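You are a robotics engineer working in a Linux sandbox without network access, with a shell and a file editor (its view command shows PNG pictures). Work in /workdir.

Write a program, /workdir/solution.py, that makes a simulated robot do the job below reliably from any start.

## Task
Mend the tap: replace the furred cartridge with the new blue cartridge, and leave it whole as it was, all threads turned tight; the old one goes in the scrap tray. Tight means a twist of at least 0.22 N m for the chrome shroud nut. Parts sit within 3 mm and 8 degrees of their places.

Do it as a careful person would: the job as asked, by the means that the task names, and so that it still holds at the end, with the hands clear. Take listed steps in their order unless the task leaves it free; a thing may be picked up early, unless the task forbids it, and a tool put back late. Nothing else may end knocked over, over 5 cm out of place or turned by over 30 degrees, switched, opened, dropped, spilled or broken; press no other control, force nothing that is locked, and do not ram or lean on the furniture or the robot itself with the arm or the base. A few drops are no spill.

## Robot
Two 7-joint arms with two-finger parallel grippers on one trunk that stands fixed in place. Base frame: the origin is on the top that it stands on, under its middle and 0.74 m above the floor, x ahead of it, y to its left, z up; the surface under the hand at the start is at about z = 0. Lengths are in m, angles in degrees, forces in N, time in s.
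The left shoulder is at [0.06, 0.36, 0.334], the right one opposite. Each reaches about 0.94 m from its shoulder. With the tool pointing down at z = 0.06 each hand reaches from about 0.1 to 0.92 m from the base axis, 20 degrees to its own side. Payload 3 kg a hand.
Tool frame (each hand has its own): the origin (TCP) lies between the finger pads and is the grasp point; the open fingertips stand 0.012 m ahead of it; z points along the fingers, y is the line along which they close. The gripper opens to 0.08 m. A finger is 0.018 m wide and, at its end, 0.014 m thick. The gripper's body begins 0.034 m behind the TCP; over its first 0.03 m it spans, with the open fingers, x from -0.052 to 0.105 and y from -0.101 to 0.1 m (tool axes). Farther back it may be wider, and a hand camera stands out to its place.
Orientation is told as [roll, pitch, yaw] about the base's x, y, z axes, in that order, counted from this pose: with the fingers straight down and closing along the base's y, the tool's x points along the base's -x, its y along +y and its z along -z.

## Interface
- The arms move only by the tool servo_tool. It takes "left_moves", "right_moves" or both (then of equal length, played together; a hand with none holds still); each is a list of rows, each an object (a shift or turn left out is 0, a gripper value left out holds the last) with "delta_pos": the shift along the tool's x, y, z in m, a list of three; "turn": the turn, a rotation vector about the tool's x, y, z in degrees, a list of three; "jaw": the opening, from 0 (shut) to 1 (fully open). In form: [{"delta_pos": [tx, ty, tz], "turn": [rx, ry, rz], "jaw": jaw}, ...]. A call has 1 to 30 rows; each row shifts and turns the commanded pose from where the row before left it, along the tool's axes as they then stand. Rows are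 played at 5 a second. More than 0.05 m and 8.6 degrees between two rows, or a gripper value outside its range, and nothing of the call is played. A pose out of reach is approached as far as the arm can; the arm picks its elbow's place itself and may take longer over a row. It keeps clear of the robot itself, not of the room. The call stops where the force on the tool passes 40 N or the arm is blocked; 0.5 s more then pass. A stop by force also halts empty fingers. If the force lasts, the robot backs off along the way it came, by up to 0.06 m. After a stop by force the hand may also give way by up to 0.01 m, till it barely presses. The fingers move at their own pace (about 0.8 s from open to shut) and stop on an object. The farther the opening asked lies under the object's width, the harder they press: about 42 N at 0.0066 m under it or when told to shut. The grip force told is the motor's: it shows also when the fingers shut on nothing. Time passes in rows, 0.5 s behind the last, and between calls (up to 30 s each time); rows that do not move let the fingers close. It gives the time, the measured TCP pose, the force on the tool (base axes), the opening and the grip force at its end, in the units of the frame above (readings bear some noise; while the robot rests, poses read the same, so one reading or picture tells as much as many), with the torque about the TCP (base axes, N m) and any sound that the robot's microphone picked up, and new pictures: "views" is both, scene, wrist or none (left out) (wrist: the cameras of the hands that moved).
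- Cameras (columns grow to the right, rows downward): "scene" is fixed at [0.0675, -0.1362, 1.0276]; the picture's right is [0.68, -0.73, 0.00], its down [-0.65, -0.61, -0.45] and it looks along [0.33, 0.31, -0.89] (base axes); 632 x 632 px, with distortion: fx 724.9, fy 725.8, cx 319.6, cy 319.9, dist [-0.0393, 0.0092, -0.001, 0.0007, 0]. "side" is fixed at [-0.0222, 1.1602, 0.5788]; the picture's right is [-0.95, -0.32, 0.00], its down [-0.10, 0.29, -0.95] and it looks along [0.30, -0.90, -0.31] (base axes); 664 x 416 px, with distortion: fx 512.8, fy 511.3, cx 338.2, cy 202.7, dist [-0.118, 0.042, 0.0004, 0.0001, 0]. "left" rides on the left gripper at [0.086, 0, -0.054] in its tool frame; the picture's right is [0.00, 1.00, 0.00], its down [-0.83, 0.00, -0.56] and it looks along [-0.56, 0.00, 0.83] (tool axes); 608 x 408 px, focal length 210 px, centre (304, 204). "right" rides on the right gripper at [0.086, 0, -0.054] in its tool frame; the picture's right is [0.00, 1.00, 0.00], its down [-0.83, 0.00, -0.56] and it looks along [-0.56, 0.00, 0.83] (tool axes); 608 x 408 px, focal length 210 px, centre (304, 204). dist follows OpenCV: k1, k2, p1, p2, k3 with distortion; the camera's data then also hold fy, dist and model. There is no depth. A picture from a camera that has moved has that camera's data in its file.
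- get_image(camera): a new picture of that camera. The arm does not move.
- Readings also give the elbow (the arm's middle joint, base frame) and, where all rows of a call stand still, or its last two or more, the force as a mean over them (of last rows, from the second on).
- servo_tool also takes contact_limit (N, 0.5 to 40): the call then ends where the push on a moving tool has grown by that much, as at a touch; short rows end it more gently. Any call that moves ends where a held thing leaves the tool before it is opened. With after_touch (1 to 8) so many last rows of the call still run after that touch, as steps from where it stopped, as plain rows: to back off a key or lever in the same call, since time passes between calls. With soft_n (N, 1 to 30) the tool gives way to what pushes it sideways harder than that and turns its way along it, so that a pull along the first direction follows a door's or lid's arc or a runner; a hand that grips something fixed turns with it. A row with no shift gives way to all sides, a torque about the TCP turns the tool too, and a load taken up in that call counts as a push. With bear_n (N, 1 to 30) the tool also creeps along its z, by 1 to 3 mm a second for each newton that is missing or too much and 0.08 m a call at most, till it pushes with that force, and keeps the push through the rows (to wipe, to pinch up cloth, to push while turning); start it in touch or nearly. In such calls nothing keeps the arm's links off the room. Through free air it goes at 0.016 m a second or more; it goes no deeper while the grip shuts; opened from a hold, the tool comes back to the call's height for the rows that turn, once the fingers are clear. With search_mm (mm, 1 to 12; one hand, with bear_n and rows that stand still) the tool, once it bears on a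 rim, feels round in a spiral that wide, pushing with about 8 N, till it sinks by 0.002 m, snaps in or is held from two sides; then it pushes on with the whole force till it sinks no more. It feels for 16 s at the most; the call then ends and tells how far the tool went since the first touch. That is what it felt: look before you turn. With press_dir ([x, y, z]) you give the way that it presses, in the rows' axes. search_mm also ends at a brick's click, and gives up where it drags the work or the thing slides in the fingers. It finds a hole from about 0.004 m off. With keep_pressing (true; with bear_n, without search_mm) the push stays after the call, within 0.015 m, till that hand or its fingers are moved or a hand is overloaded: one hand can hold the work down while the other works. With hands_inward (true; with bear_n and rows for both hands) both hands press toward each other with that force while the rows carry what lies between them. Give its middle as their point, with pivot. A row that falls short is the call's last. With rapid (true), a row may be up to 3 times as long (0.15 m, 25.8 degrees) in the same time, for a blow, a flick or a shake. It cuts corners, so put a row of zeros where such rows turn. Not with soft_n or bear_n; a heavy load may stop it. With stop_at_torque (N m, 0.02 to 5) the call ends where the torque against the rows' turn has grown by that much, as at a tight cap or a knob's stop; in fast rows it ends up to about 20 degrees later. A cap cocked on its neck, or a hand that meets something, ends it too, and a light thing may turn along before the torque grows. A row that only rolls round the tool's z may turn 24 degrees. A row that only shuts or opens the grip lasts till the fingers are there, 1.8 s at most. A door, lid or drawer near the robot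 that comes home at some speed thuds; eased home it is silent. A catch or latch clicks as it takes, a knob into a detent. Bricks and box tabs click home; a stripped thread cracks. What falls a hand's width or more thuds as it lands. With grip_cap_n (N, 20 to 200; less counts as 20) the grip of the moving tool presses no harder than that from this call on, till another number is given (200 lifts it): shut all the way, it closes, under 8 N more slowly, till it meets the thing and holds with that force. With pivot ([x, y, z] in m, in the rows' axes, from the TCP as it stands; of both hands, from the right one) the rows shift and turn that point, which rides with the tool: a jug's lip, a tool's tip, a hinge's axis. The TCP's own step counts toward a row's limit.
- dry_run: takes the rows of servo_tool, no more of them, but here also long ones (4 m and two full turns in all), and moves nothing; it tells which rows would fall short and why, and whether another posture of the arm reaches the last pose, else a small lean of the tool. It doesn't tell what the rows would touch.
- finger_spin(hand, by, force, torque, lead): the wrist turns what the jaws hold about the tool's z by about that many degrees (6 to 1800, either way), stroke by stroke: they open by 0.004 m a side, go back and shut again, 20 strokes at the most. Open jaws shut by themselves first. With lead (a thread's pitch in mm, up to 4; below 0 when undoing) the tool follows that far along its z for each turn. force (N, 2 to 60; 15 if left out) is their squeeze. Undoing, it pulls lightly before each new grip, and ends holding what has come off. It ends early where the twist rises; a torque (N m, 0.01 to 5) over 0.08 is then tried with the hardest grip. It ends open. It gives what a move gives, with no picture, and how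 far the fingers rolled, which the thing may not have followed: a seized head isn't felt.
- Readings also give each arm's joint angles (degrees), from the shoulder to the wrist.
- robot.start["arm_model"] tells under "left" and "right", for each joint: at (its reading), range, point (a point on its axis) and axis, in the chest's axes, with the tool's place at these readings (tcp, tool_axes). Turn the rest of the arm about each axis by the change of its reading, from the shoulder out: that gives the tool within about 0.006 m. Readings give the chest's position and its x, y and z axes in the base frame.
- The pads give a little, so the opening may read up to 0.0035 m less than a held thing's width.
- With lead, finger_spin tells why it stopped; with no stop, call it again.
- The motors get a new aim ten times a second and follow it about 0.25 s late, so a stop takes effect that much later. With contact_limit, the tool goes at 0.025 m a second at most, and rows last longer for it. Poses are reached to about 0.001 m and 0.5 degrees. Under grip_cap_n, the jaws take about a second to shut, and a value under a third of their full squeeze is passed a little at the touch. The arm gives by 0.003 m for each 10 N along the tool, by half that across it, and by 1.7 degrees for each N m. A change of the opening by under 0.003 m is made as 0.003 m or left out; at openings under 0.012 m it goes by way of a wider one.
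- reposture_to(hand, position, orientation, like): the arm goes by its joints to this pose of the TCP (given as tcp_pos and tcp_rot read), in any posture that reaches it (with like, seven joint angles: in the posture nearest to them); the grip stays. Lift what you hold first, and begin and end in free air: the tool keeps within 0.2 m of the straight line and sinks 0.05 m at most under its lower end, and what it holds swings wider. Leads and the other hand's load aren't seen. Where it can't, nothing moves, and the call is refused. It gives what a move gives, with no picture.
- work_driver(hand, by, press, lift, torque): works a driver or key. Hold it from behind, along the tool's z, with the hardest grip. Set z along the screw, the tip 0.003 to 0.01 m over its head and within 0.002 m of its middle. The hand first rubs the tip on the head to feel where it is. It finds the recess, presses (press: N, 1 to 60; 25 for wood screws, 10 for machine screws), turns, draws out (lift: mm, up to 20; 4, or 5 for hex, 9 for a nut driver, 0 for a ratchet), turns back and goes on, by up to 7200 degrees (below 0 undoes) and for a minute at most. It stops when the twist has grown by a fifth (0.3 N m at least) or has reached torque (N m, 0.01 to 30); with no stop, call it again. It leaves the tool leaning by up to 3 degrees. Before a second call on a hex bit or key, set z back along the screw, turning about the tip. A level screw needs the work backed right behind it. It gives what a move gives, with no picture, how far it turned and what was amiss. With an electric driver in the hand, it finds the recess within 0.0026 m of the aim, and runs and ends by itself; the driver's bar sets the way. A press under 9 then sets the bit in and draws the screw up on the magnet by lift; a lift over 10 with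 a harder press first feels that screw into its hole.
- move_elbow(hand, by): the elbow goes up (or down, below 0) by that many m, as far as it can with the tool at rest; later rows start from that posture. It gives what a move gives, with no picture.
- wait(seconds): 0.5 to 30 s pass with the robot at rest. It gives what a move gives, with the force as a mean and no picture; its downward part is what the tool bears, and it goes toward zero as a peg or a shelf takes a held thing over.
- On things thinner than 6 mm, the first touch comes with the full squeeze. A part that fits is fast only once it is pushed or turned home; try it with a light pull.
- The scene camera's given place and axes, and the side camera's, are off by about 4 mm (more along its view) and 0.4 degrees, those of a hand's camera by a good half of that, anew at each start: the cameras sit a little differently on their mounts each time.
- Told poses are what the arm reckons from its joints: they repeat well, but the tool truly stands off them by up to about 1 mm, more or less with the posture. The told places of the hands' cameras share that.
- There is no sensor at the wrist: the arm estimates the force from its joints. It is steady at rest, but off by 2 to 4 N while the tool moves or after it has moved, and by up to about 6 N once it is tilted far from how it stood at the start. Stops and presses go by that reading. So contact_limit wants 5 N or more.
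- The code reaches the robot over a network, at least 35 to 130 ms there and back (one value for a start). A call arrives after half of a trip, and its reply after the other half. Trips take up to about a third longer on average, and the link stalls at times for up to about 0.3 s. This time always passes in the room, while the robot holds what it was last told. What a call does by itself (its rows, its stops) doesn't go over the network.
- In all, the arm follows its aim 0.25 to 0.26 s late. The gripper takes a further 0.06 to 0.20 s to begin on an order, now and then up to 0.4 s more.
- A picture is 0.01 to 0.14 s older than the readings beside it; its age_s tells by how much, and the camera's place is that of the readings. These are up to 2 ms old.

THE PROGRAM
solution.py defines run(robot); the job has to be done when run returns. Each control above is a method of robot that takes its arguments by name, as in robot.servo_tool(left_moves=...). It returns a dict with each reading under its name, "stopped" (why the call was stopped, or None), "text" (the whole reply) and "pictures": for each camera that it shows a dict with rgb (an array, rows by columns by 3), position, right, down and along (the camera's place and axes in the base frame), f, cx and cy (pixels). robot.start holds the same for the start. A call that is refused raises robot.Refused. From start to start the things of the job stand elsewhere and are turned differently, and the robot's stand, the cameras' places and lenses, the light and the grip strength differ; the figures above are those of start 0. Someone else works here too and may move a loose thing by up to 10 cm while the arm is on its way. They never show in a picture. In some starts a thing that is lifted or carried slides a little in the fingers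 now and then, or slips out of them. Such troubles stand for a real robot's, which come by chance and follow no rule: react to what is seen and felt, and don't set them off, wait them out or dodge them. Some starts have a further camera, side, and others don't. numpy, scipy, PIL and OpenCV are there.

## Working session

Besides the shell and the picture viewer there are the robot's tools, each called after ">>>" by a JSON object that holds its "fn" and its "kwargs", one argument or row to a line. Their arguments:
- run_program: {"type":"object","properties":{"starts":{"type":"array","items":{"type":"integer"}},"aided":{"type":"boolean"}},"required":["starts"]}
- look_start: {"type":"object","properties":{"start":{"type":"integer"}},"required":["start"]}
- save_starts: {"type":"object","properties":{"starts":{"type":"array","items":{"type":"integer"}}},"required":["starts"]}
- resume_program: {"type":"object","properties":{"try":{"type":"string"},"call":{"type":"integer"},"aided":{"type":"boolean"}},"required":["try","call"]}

Start 0 reads:
t: 0.0
left_tcp_pos: [0.4825, 0.2742, 0.4177]
left_tcp_rot: [0.0, 0.0, 0.0]
left_contact_force: [0.0, 0.0, 0.0]
left_wrist_torque: [-0.01, 0.0, 0.0]
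left_width: 0.08
left_gripper_force: 0.1
left_joint angles: [7.0, -23.2, 3.8, 130.0, 1.6, 73.2, 10.1]
left_elbow: [0.011, 0.3611, 0.6571]
right_tcp_pos: [0.6453, -0.1785, 0.3772]
right_tcp_rot: [0.0, 0.0, 0.0]
right_contact_force: [0.0, -0.1, 0.0]
right_wrist_torque: [0.02, -0.03, 0.0]
right_width: 0.08
right_gripper_force: 0.0
right_joint angles: [12.9, 9.8, 4.7, 99.3, -0.8, 71.0, 17.7]
right_elbow: [0.1903, -0.3231, 0.6309]
chest position: [-0.0001, 0.0, 0.334]
chest axes: [[1.0, 0.0, 0.0], [0.0, 1.0, 0.0], [0.0, 0.0, 1.0]]
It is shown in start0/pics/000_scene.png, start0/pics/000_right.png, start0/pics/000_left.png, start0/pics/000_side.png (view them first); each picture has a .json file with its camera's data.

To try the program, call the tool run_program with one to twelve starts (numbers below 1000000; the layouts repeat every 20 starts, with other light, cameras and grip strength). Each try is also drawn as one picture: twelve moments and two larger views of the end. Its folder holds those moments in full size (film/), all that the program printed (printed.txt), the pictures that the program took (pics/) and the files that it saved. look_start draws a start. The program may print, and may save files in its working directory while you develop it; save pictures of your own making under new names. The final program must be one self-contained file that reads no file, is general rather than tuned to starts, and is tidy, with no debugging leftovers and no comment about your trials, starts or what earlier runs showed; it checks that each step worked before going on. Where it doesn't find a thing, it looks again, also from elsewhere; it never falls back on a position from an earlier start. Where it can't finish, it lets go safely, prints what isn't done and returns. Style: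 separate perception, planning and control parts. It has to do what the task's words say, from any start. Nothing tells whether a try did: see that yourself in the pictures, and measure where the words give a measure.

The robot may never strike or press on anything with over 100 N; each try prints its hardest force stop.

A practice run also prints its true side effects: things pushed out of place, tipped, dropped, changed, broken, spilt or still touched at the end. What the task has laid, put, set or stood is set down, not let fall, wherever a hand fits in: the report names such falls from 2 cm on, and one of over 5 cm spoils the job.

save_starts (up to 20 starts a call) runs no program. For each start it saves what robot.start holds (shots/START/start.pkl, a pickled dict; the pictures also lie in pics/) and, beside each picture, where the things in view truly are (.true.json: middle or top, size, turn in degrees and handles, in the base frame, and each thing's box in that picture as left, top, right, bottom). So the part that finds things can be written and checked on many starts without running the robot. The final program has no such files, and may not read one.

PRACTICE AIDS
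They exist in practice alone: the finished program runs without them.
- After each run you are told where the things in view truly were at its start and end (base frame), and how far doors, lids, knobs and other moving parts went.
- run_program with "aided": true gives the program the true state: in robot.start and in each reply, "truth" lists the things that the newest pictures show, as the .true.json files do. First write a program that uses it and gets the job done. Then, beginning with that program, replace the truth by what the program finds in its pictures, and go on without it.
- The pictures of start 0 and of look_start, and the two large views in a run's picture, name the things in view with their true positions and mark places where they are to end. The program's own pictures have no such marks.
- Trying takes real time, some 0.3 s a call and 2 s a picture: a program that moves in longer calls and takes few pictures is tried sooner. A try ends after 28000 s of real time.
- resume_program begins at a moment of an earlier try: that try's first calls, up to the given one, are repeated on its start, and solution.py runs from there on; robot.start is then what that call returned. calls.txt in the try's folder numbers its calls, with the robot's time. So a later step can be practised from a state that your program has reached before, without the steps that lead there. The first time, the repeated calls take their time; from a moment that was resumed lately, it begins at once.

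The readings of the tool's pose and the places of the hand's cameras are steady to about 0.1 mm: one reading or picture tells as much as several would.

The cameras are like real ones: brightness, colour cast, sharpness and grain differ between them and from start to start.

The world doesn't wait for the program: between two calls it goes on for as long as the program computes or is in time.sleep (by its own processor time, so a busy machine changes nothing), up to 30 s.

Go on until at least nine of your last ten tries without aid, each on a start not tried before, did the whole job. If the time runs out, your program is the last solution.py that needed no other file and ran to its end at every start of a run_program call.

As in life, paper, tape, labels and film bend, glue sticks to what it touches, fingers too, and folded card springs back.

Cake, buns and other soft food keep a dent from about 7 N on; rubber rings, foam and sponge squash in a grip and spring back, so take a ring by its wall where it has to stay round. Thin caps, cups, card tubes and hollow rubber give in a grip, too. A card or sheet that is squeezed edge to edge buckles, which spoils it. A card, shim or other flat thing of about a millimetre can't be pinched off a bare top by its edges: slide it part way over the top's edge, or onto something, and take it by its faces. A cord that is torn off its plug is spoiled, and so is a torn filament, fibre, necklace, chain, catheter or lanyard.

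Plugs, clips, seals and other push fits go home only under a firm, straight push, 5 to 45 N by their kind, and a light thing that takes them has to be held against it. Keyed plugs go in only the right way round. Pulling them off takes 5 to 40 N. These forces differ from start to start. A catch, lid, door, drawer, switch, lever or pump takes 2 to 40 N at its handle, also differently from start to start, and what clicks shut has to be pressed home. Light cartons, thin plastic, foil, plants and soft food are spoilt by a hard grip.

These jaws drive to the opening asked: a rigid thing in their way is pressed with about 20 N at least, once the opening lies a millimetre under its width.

```bash
cd /workdir; ls -laR . | head -50; cat start0/pics/*.json; python3 -c "import cv2, numpy, scipy; print(cv2.__version__, numpy.__version__, scipy.__version__)"; nproc; free -g
```

```text
.:
total 16
drwxr-xr-x  4 agent agent 4096 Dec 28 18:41 .
drwxr-xr-x 22 root  root  4096 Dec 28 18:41 ..
drwxr-xr-x  2 agent agent 4096 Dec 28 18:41 pics
drwxr-xr-x  3 agent agent 4096 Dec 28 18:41 start0

./pics:
total 8
drwxr-xr-x 2 agent agent 4096 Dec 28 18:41 .
drwxr-xr-x 4 agent agent 4096 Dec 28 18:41 ..

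./start0:
total 12
drwxr-xr-x 3 agent agent 4096 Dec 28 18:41 .
drwxr-xr-x 4 agent agent 4096 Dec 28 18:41 ..
drwxr-xr-x 2 agent agent 4096 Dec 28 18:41 pics

./start0/pics:
total 1744
drwxr-xr-x 2 agent agent   4096 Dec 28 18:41 .
drwxr-xr-x 3 agent agent   4096 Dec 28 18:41 ..
-rw-r--r-- 1 agent agent    194 Jan  1  1970 000_left.json
-rw-r--r-- 1 agent agent 376426 Jan  1  1970 000_left.png
-rw-r--r-- 1 agent agent    195 Jan  1  1970 000_right.json
-rw-r--r-- 1 agent agent 343993 Jan  1  1970 000_right.png
-rw-r--r-- 1 agent agent    276 Jan  1  1970 000_scene.json
-rw-r--r-- 1 agent agent 605968 Jan  1  1970 000_scene.png
-rw-r--r-- 1 agent agent    274 Jan  1  1970 000_side.json
-rw-r--r-- 1 agent agent 431994 Jan  1  1970 000_side.png
{"position": [0.3974, 0.274, 0.4722], "right": [-0.0009, 1.0, -0.0011], "down": [0.8278, 0.0014, 0.5609], "along": [0.561, -0.0004, -0.8278], "f": 210.4, "cx": 304.0, "cy": 204.0, "age_s": 0.04}{"position": [0.5596, -0.1794, 0.4317], "right": [-0.0011, 1.0, -0.0006], "down": [0.8278, 0.0013, 0.561], "along": [0.561, 0.0001, -0.8278], "f": 210.4, "cx": 304.0, "cy": 204.0, "age_s": 0.026}{"position": [0.0675, -0.1362, 1.0276], "right": [0.6792, -0.734, 0.0], "down": [-0.6546, -0.6057, -0.4524], "along": [0.3321, 0.3073, -0.8918], "f": 724.9, "cx": 319.6, "cy": 319.9, "fy": 725.8, "dist": [-0.0393, 0.0092, -0.001, 0.0007, 0], "model": "radial", "age_s": 0.027}{"position": [-0.0222, 1.1602, 0.5788], "right": [-0.9474, -0.32, 0.0], "down": [-0.0993, 0.2939, -0.9507], "along": [0.3042, -0.9007, -0.3102], "f": 512.8, "cx": 338.2, "cy": 202.7, "fy": 511.3, "dist": [-0.118, 0.042, 0.0004, 0.0001, 0], "model": "radial", "age_s": 0.031}4.12.0 2.3.5 1.16.1
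2
               total        used        free      shared  buff/cache   available
Mem:               3           0           3           0           0           3
Swap:              0           0           0
```

View /workdir/start0/pics/000_scene.png

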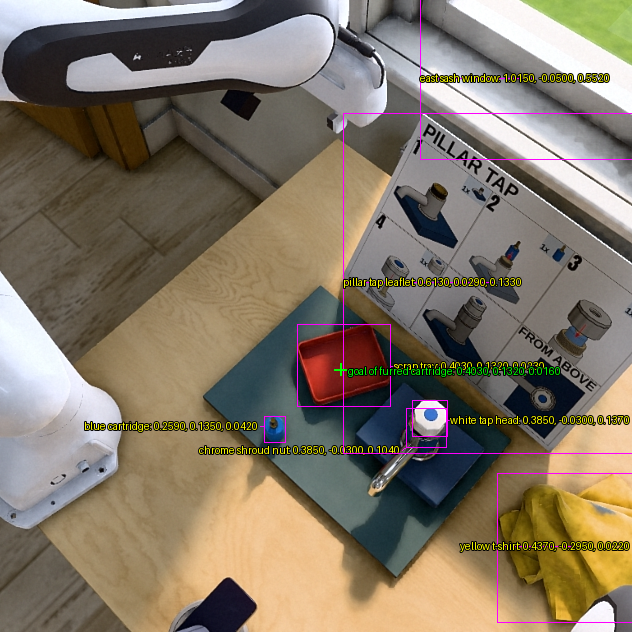

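View /workdir/start0/pics/000_right.png

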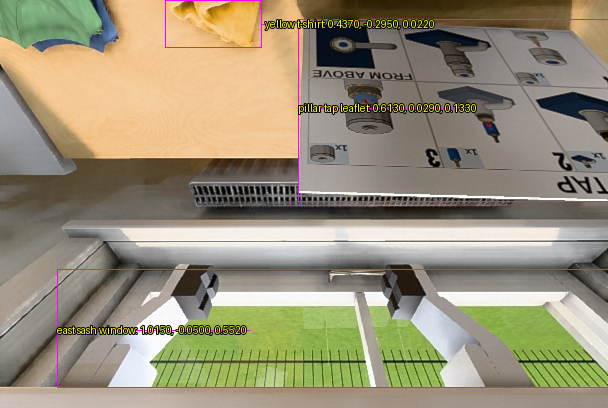

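View /workdir/start0/pics/000_left.png

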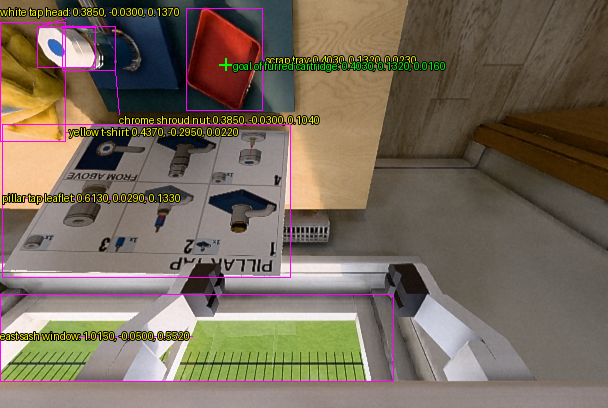

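View /workdir/start0/pics/000_side.png

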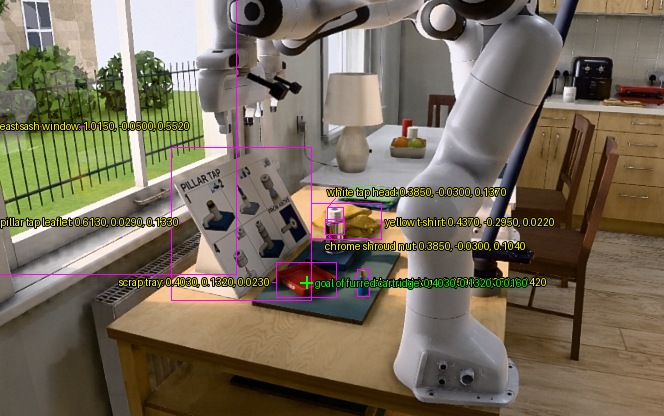

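>>> {"fn": "save_starts", "kwargs": {
  "starts": [0,1,2,3,4,5,6,7,8,9,10,11,12,13,14,15,16,17,18,19]
}}

```text
shots/0: start.pkl, pics/000_scene.true.json, pics/000_right.true.json, pics/000_left.true.json, pics/000_side.true.json
shots/1: start.pkl, pics/000_scene.true.json, pics/000_right.true.json, pics/000_left.true.json, pics/000_side.true.json
shots/2: start.pkl, pics/000_scene.true.json, pics/000_right.true.json, pics/000_left.true.json, pics/000_side.true.json
shots/3: start.pkl, pics/000_scene.true.json, pics/000_right.true.json, pics/000_left.true.json, pics/000_side.true.json
shots/4: start.pkl, pics/000_scene.true.json, pics/000_right.true.json, pics/000_left.true.json, pics/000_side.true.json
shots/5: start.pkl, pics/000_scene.true.json, pics/000_right.true.json, pics/000_left.true.json, pics/000_side.true.json
shots/6: start.pkl, pics/000_scene.true.json, pics/000_right.true.json, pics/000_left.true.json, pics/000_side.true.json
shots/7: start.pkl, pics/000_scene.true.json, pics/000_right.true.json, pics/000_left.true.json, pics/000_side.true.json
shots/8: start.pkl, pics/000_scene.true.json, pics/000_right.true.json, pics/000_left.true.json, pics/000_side.true.json
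shots/9: start.pkl, pics/000_scene.true.json, pics/000_right.true.json, pics/000_left.true.json, pics/000_side.true.json
shots/10: start.pkl, pics/000_scene.true.json, pics/000_right.true.json, pics/000_left.true.json, pics/000_side.true.json
shots/11: start.pkl, pics/000_scene.true.json, pics/000_right.true.json, pics/000_left.true.json, pics/000_side.true.json
shots/12: start.pkl, pics/000_scene.true.json, pics/000_right.true.json, pics/000_left.true.json, pics/000_side.true.json
shots/13: start.pkl, pics/000_scene.true.json, pics/000_right.true.json, pics/000_left.true.json, pics/000_side.true.json
shots/14: start.pkl, pics/000_scene.true.json, pics/000_right.true.json, pics/000_left.true.json, pics/000_side.true.json
shots/15: start.pkl, pics/000_scene.true.json, pics/000_right.true.json, pics/000_left.true.json, pics/000_side.true.json
shots/16: start.pkl, pics/000_scene.true.json, pics/000_right.true.json, pics/000_left.true.json, pics/000_side.true.json
shots/17: start.pkl, pics/000_scene.true.json, pics/000_right.true.json, pics/000_left.true.json, pics/000_side.true.json
shots/18: start.pkl, pics/000_scene.true.json, pics/000_right.true.json, pics/000_left.true.json, pics/000_side.true.json
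shots/19: start.pkl, pics/000_scene.true.json, pics/000_right.true.json, pics/000_left.true.json, pics/000_side.true.json
```

```bash
cd /workdir; ls shots/0 shots/0/pics; cat shots/0/pics/000_scene.true.json; echo; python3 -c "
import pickle
d=pickle.load(open('shots/0/start.pkl','rb'))
for k,v in d.items():
    if k=='pictures':
        for c,p in v.items(): print(c,{a:(b if a!='rgb' else b.shape) for a,b in p.items()})
    else: print(k,repr(v))
"
```

```text
shots/0:
pics
start.pkl

shots/0/pics:
000_left.json
000_left.png
000_left.true.json
000_right.json
000_right.png
000_right.true.json
000_scene.json
000_scene.png
000_scene.true.json
000_side.json
000_side.png
000_side.true.json
{"time_s": 0.0, "things": [{"name": "blue cartridge", "centre": [0.259, 0.135, 0.042], "size": [0.028, 0.028, 0.06], "yaw": -175.0, "tilt": 0, "foot_top_z": [0.012, 0.072], "box": [264, 416, 285, 442]}, {"name": "chrome shroud nut", "centre": [0.385, -0.03, 0.104], "size": [0.05, 0.05, 0.029], "yaw": -90.0, "tilt": 0, "foot_top_z": [0.09, 0.119], "box": [406, 408, 446, 447]}, {"name": "white tap head", "centre": [0.385, -0.03, 0.137], "size": [0.042, 0.042, 0.029], "yaw": -90.0, "tilt": 0, "foot_top_z": [0.122, 0.151], "box": [412, 400, 447, 436]}, {"name": "scrap", "top": [0.403, 0.132, 0.016], "size": [0.114, 0.094], "yaw": 150.0}, {"name": "pillar tap leaflet", "centre": [0.613, 0.029, 0.133], "size": [0.42, 0.193, 0.265], "yaw": -92.0, "tilt": 0, "foot_top_z": [0.0, 0.265], "box": [343, 113, 643, 453]}, {"name": "yellow t-shirt", "centre": [0.437, -0.295, 0.022], "corners": [[0.326, -0.313, 0.015], [0.44, -0.39, 0.017], [0.543, -0.264, 0.01], [0.381, -0.179, 0.005]], "top_z": 0.065, "own_corners": [[0.386, -0.318, 0.003], [0.441, -0.289, 0.002], [0.469, -0.357, 0.001], [0.393, -0.18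, 0.002]], "lies_open": 0.22, "neck": [0.482, -0.26, 0.002], "box": [497, 473, 643, 622]}, {"name": "east sash window", "centre": [1.015, -0.05, 0.552], "handles": [[0.96, -0.05, 0.12]], "moves": "slides", "axis": [0.0, 0.0, 1.0], "now": 0.0, "shut_open": [0.0, 0.45], "box": [420, -4, 643, 159]}, {"name": "scrap tray", "centre": [0.403, 0.132, 0.023], "size": [0.12, 0.1, 0.022], "yaw": 150.0, "tilt": 0, "foot_top_z": [0.012, 0.034], "box": [297, 324, 390, 406]}]}
stopped None
text 't: 0.0\nleft_tcp_pos: [0.4825, 0.2742, 0.4177]\nleft_tcp_rot: [0.0, 0.0, 0.0]\nleft_contact_force: [0.0, 0.0, 0.0]\nleft_wrist_torque: [-0.01, 0.0, 0.0]\nleft_width: 0.08\nleft_gripper_force: 0.1\nleft_joint angles: [7.0, -23.2, 3.8, 130.0, 1.6, 73.2, 10.1]\nleft_elbow: [0.011, 0.3611, 0.6571]\nright_tcp_pos: [0.6453, -0.1785, 0.3772]\nright_tcp_rot: [0.0, 0.0, 0.0]\nright_contact_force: [0.0, -0.1, 0.0]\nright_wrist_torque: [0.02, -0.03, 0.0]\nright_width: 0.08\nright_gripper_force: 0.0\nright_joint angles: [12.9, 9.8, 4.7, 99.3, -0.8, 71.0, 17.7]\nright_elbow: [0.1903, -0.3231, 0.6309]\nchest position: [-0.0001, 0.0, 0.334]\nchest axes: [[1.0, 0.0, 0.0], [0.0, 1.0, 0.0], [0.0, 0.0, 1.0]]'
t 0.0
left_tcp_pos [0.4825, 0.2742, 0.4177]
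left_tcp_rot [0.0, 0.0, 0.0]
left_contact_force [0.0, 0.0, 0.0]
left_wrist_torque [-0.01, 0.0, 0.0]
left_width 0.08
left_gripper_force 0.1
left_joint angles [7.0, -23.2, 3.8, 130.0, 1.6, 73.2, 10.1]
left_elbow [0.011, 0.3611, 0.6571]
right_tcp_pos [0.6453, -0.1785, 0.3772]
right_tcp_rot [0.0, 0.0, 0.0]
right_contact_force [0.0, -0.1, 0.0]
right_wrist_torque [0.02, -0.03, 0.0]
right_width 0.08
right_gripper_force 0.0
right_joint angles [12.9, 9.8, 4.7, 99.3, -0.8, 71.0, 17.7]
right_elbow [0.1903, -0.3231, 0.6309]
chest position [-0.0001, 0.0, 0.334]
chest axes [[1.0, 0.0, 0.0], [0.0, 1.0, 0.0], [0.0, 0.0, 1.0]]
scene {'position': array([ 0.0675, -0.1362,  1.0276]), 'right': array([ 0.6792, -0.734 ,  0.    ]), 'down': array([-0.6546, -0.6057, -0.4524]), 'along': array([ 0.3321,  0.3073, -0.8918]), 'f': 724.9, 'cx': 319.6, 'cy': 319.9, 'fy': 725.8, 'dist': array([-0.0393,  0.0092, -0.001 ,  0.0007,  0.    ]), 'model': 'radial', 'age_s': 0.027, 'rgb': (632, 632, 3)}
right {'position': array([ 0.5596, -0.1794,  0.4317]), 'right': array([-1.1e-03,  1.0e+00, -6.0e-04]), 'down': array([0.8278, 0.0013, 0.561 ]), 'along': array([ 5.610e-01,  1.000e-04, -8.278e-01]), 'f': 210.4, 'cx': 304.0, 'cy': 204.0, 'age_s': 0.026, 'rgb': (408, 608, 3)}
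left {'position': array([0.3974, 0.274 , 0.4722]), 'right': array([-9.0e-04,  1.0e+00, -1.1e-03]), 'down': array([0.8278, 0.0014, 0.5609]), 'along': array([ 5.610e-01, -4.000e-04, -8.278e-01]), 'f': 210.4, 'cx': 304.0, 'cy': 204.0, 'age_s': 0.04, 'rgb': (408, 608, 3)}
side {'position': array([-0.0222,  1.1602,  0.5788]), 'right': array([-0.9474, -0.32  ,  0.    ]), 'down': array([-0.0993,  0.2939, -0.9507]), 'along': array([ 0.3042, -0.9007, -0.3102]), 'f': 512.8, 'cx': 338.2, 'cy': 202.7, 'fy': 511.3, 'dist': array([-1.18e-01,  4.20e-02,  4.00e-04,  1.00e-04,  0.00e+00]), 'model': 'radial', 'age_s': 0.031, 'rgb': (416, 664, 3)}
arm_model {'left': {'at': [7.04, -23.2, 3.82, 129.97, 1.58, 73.18, 10.1], 'range': [[-164.0, 164.0], [-99.0, 99.0], [-164.0, 164.0], [6.0, 174.0], [-164.0, 164.0], [-33.0, 179.0], [-209.0, 119.0]], 'point': [[0.06, 0.36, 0.0], [0.06, 0.36, 0.0], [-0.0635, 0.3752, 0.2905], [0.0109, 0.3605, 0.3229], [0.3959, 0.2897, 0.2908], [0.3959, 0.2897, 0.2908], [0.4825, 0.2742, 0.1838]], 'axis': [[0.0, 0.0, -1.0], [0.1225, 0.9925, 0.0], [0.391, -0.0483, -0.9191], [0.183, 0.9828, 0.0263], [-0.9424, 0.1678, 0.2892], [0.1752, 0.9845, -0.0002], [-0.0002, 0.0002, 1.0]], 'slides': [False, False, False, False, False, False, False], 'tcp': [0.4825, 0.2742, 0.0838], 'tool_axes': [[-1.0, -0.0001, -0.0002], [-0.0001, 1.0, -0.0002], [0.0002, -0.0002, -1.0]]}, 'right': {'at': [12.89, 9.79, 4.68, 99.27, -0.83, 70.97, 17.73], 'range': [[-164.0, 164.0], [-99.0, 99.0], [-164.0, 164.0], [6.0, 174.0], [-164.0, 164.0], [-33.0, 179.0], [-209.0, 119.0]], 'point': [[0.06, -0.36, 0.0], [0.06, -0.36, 0.0], [0.1124, -0.348, 0.3114], [0.1898, -0.3234, 0.2975], [0.5615, -0.2055, 0.2503], [0.5615, -0.2055, 0.2503], [0.6453, -0.1786, 0.1433]], 'axis': [[0.0, 0.0, 1.0], [-0.223, 0.9748, 0.0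], [0.1657, 0.0379, 0.9855], [-0.3007, 0.9536, 0.0139], [0.9003, 0.2886, -0.326], [-0.3053, 0.9523, 0.0001], [0.0002, 0.0002, -1.0]], 'slides': [False, False, False, False, False, False, False], 'tcp': [0.6453, -0.1786, 0.0433], 'tool_axes': [[-1.0, -0.0007, -0.0002], [-0.0007, 1.0, 0.0002], [0.0002, 0.0002, -1.0]]}}
```

```bash
cd /workdir; python3 -c "
import pickle,json,numpy as np,cv2
ims=[]
for s in range(20):
    d=pickle.load(open(f'shots/{s}/start.pkl','rb'))
    p=d['pictures']['scene']
    print(s,list(d['pictures']),p['rgb'].shape,p['position'],p['f'],d['left_tcp_pos'],d['right_tcp_pos'],d['chest position'], d['left_tcp_rot'])
    t=json.load(open(f'shots/{s}/pics/000_scene.true.json'))
    im=cv2.resize(p['rgb'][:,:,::-1],(632,632)).copy()
    cv2.putText(im,str(s),(10,30),0,1,(0,0,255),2)
    ims.append(im)
import os; os.makedirs('v',exist_ok=True)
for k in range(4):
    a=ims[k*6:k*6+6]
    while len(a)<6: a.append(a[0]*0)
    cv2.imwrite(f'v/m{k}.png',np.vstack([np.hstack(a[:3]),np.hstack(a[3:])]))
"
```

```text
0 ['scene', 'right', 'left', 'side'] (632, 632, 3) [ 0.0675 -0.1362  1.0276] 724.9 [0.4825, 0.2742, 0.4177] [0.6453, -0.1785, 0.3772] [-0.0001, 0.0, 0.334] [0.0, 0.0, 0.0]
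1 ['scene', 'right', 'left', 'side'] (632, 632, 3) [-0.0583  0.1966  1.3084] 814.4 [0.5301, 0.2496, 0.3782] [0.6023, -0.1354, 0.3685] [0.0001, -0.0003, 0.3342] [0.0, -0.1, 0.0]
2 ['scene', 'right', 'left', 'side'] (632, 632, 3) [0.019  0.1468 1.036 ] 621.9 [0.6428, 0.2515, 0.3805] [0.5003, -0.1978, 0.3547] [-0.0002, 0.0001, 0.334] [0.0, 0.0, 0.0]
3 ['scene', 'right', 'left', 'side'] (632, 632, 3) [0.0892 0.2479 1.0417] 562.7 [0.5963, 0.2882, 0.3337] [0.6521, -0.139, 0.3696] [0.0001, 0.0, 0.334] [0.0, 0.0, 0.0]
4 ['scene', 'right', 'left', 'side'] (632, 632, 3) [0.0356 0.1237 1.0769] 542.5 [0.5492, 0.3189, 0.3162] [0.6661, -0.1831, 0.4216] [-0.0, 0.0002, 0.334] [0.0, -0.1, 0.0]
5 ['scene', 'right', 'left', 'side'] (632, 632, 3) [ 0.1867 -0.0731  1.1014] 752.4 [0.6053, 0.3364, 0.3671] [0.6145, -0.225, 0.3758] [0.0002, 0.0, 0.334] [0.0, 0.0, 0.0]
6 ['scene', 'right', 'left', 'side'] (632, 632, 3) [ 0.0278 -0.0301  1.023 ] 692.2 [0.5714, 0.3356, 0.3655] [0.614, -0.1521, 0.4033] [-0.0002, -0.0, 0.3342] [0.0, 0.0, 0.1]
7 ['scene', 'right', 'left', 'side'] (632, 632, 3) [ 0.0854 -0.0291  1.0419] 814.4 [0.5215, 0.3457, 0.3878] [0.5069, -0.1333, 0.4136] [-0.0001, -0.0, 0.334] [0.0, -0.1, 0.0]
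8 ['scene', 'right', 'left', 'side'] (632, 632, 3) [0.2027 0.1145 1.0419] 814.4 [0.3791, 0.4117, 0.3985] [0.5454, 0.0112, 0.4058] [-0.0, -0.0, 0.334] [0.0, 0.0, 0.0]
9 ['scene', 'right', 'left', 'side'] (632, 632, 3) [0.0879 0.0252 1.0347] 676.5 [0.5175, 0.1977, 0.393] [0.5563, -0.1758, 0.3795] [0.0, 0.0001, 0.334] [0.0, 0.0, 0.1]
10 ['scene', 'right', 'left', 'side'] (632, 632, 3) [0.056  0.2312 1.0399] 736.6 [0.436, 0.511, 0.3373] [0.4798, 0.0727, 0.4214] [0.0001, -0.0, 0.3339] [0.0, 0.1, 0.1]
11 ['scene', 'right', 'left', 'side'] (632, 632, 3) [-0.0278  0.1357  1.0446] 576.3 [0.5237, 0.3019, 0.3277] [0.5684, -0.2643, 0.3664] [-0.0002, -0.0001, 0.334] [0.0, 0.0, 0.1]
12 ['scene', 'right', 'left', 'side'] (632, 632, 3) [-0.046   0.1236  0.9738] 592.4 [0.5019, 0.2408, 0.3492] [0.5648, -0.1489, 0.3291] [-0.0, -0.0002, 0.334] [0.0, 0.0, 0.0]
13 ['scene', 'right', 'left', 'side'] (632, 632, 3) [0.011  0.1487 1.0123] 582.8 [0.6148, 0.2426, 0.3843] [0.6345, -0.1974, 0.3173] [-0.0001, 0.0001, 0.334] [0.0, 0.0, -0.1]
14 ['scene', 'right', 'left', 'side'] (632, 632, 3) [0.1428 0.272  1.0822] 607.9 [0.4108, 0.5529, 0.4241] [0.5535, 0.0235, 0.4098] [0.0, -0.0001, 0.3339] [0.0, 0.0, 0.0]
15 ['scene', 'right', 'left', 'side'] (632, 632, 3) [0.0053 0.1735 1.0319] 599.0 [0.4846, 0.437, 0.3457] [0.5336, -0.0734, 0.3773] [0.0, -0.0001, 0.3341] [0.0, 0.0, 0.0]
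16 ['scene', 'right', 'left', 'side'] (632, 632, 3) [0.0442 0.1369 0.9996] 663.8 [0.4425, 0.5055, 0.3828] [0.4852, 0.0043, 0.3532] [0.0003, -0.0001, 0.3339] [0.0, 0.0, 0.0]
17 ['scene', 'right', 'left', 'side'] (632, 632, 3) [ 0.0573 -0.0111  1.0566] 814.4 [0.5989, 0.3144, 0.3572] [0.6047, -0.2815, 0.3208] [0.0, 0.0001, 0.3339] [0.0, 0.0, 0.0]
18 ['scene', 'right', 'left', 'side'] (632, 632, 3) [0.226  0.0864 1.0625] 631.3 [0.6342, 0.2733, 0.318] [0.5479, -0.1425, 0.4161] [0.0, 0.0, 0.3341] [0.0, 0.0, 0.1]
19 ['scene', 'right', 'left', 'side'] (632, 632, 3) [-0.0065  0.2196  1.0293] 583.2 [0.483, 0.4993, 0.342] [0.5277, 0.0137, 0.3212] [-0.0001, -0.0, 0.334] [0.0, 0.0, 0.0]
```

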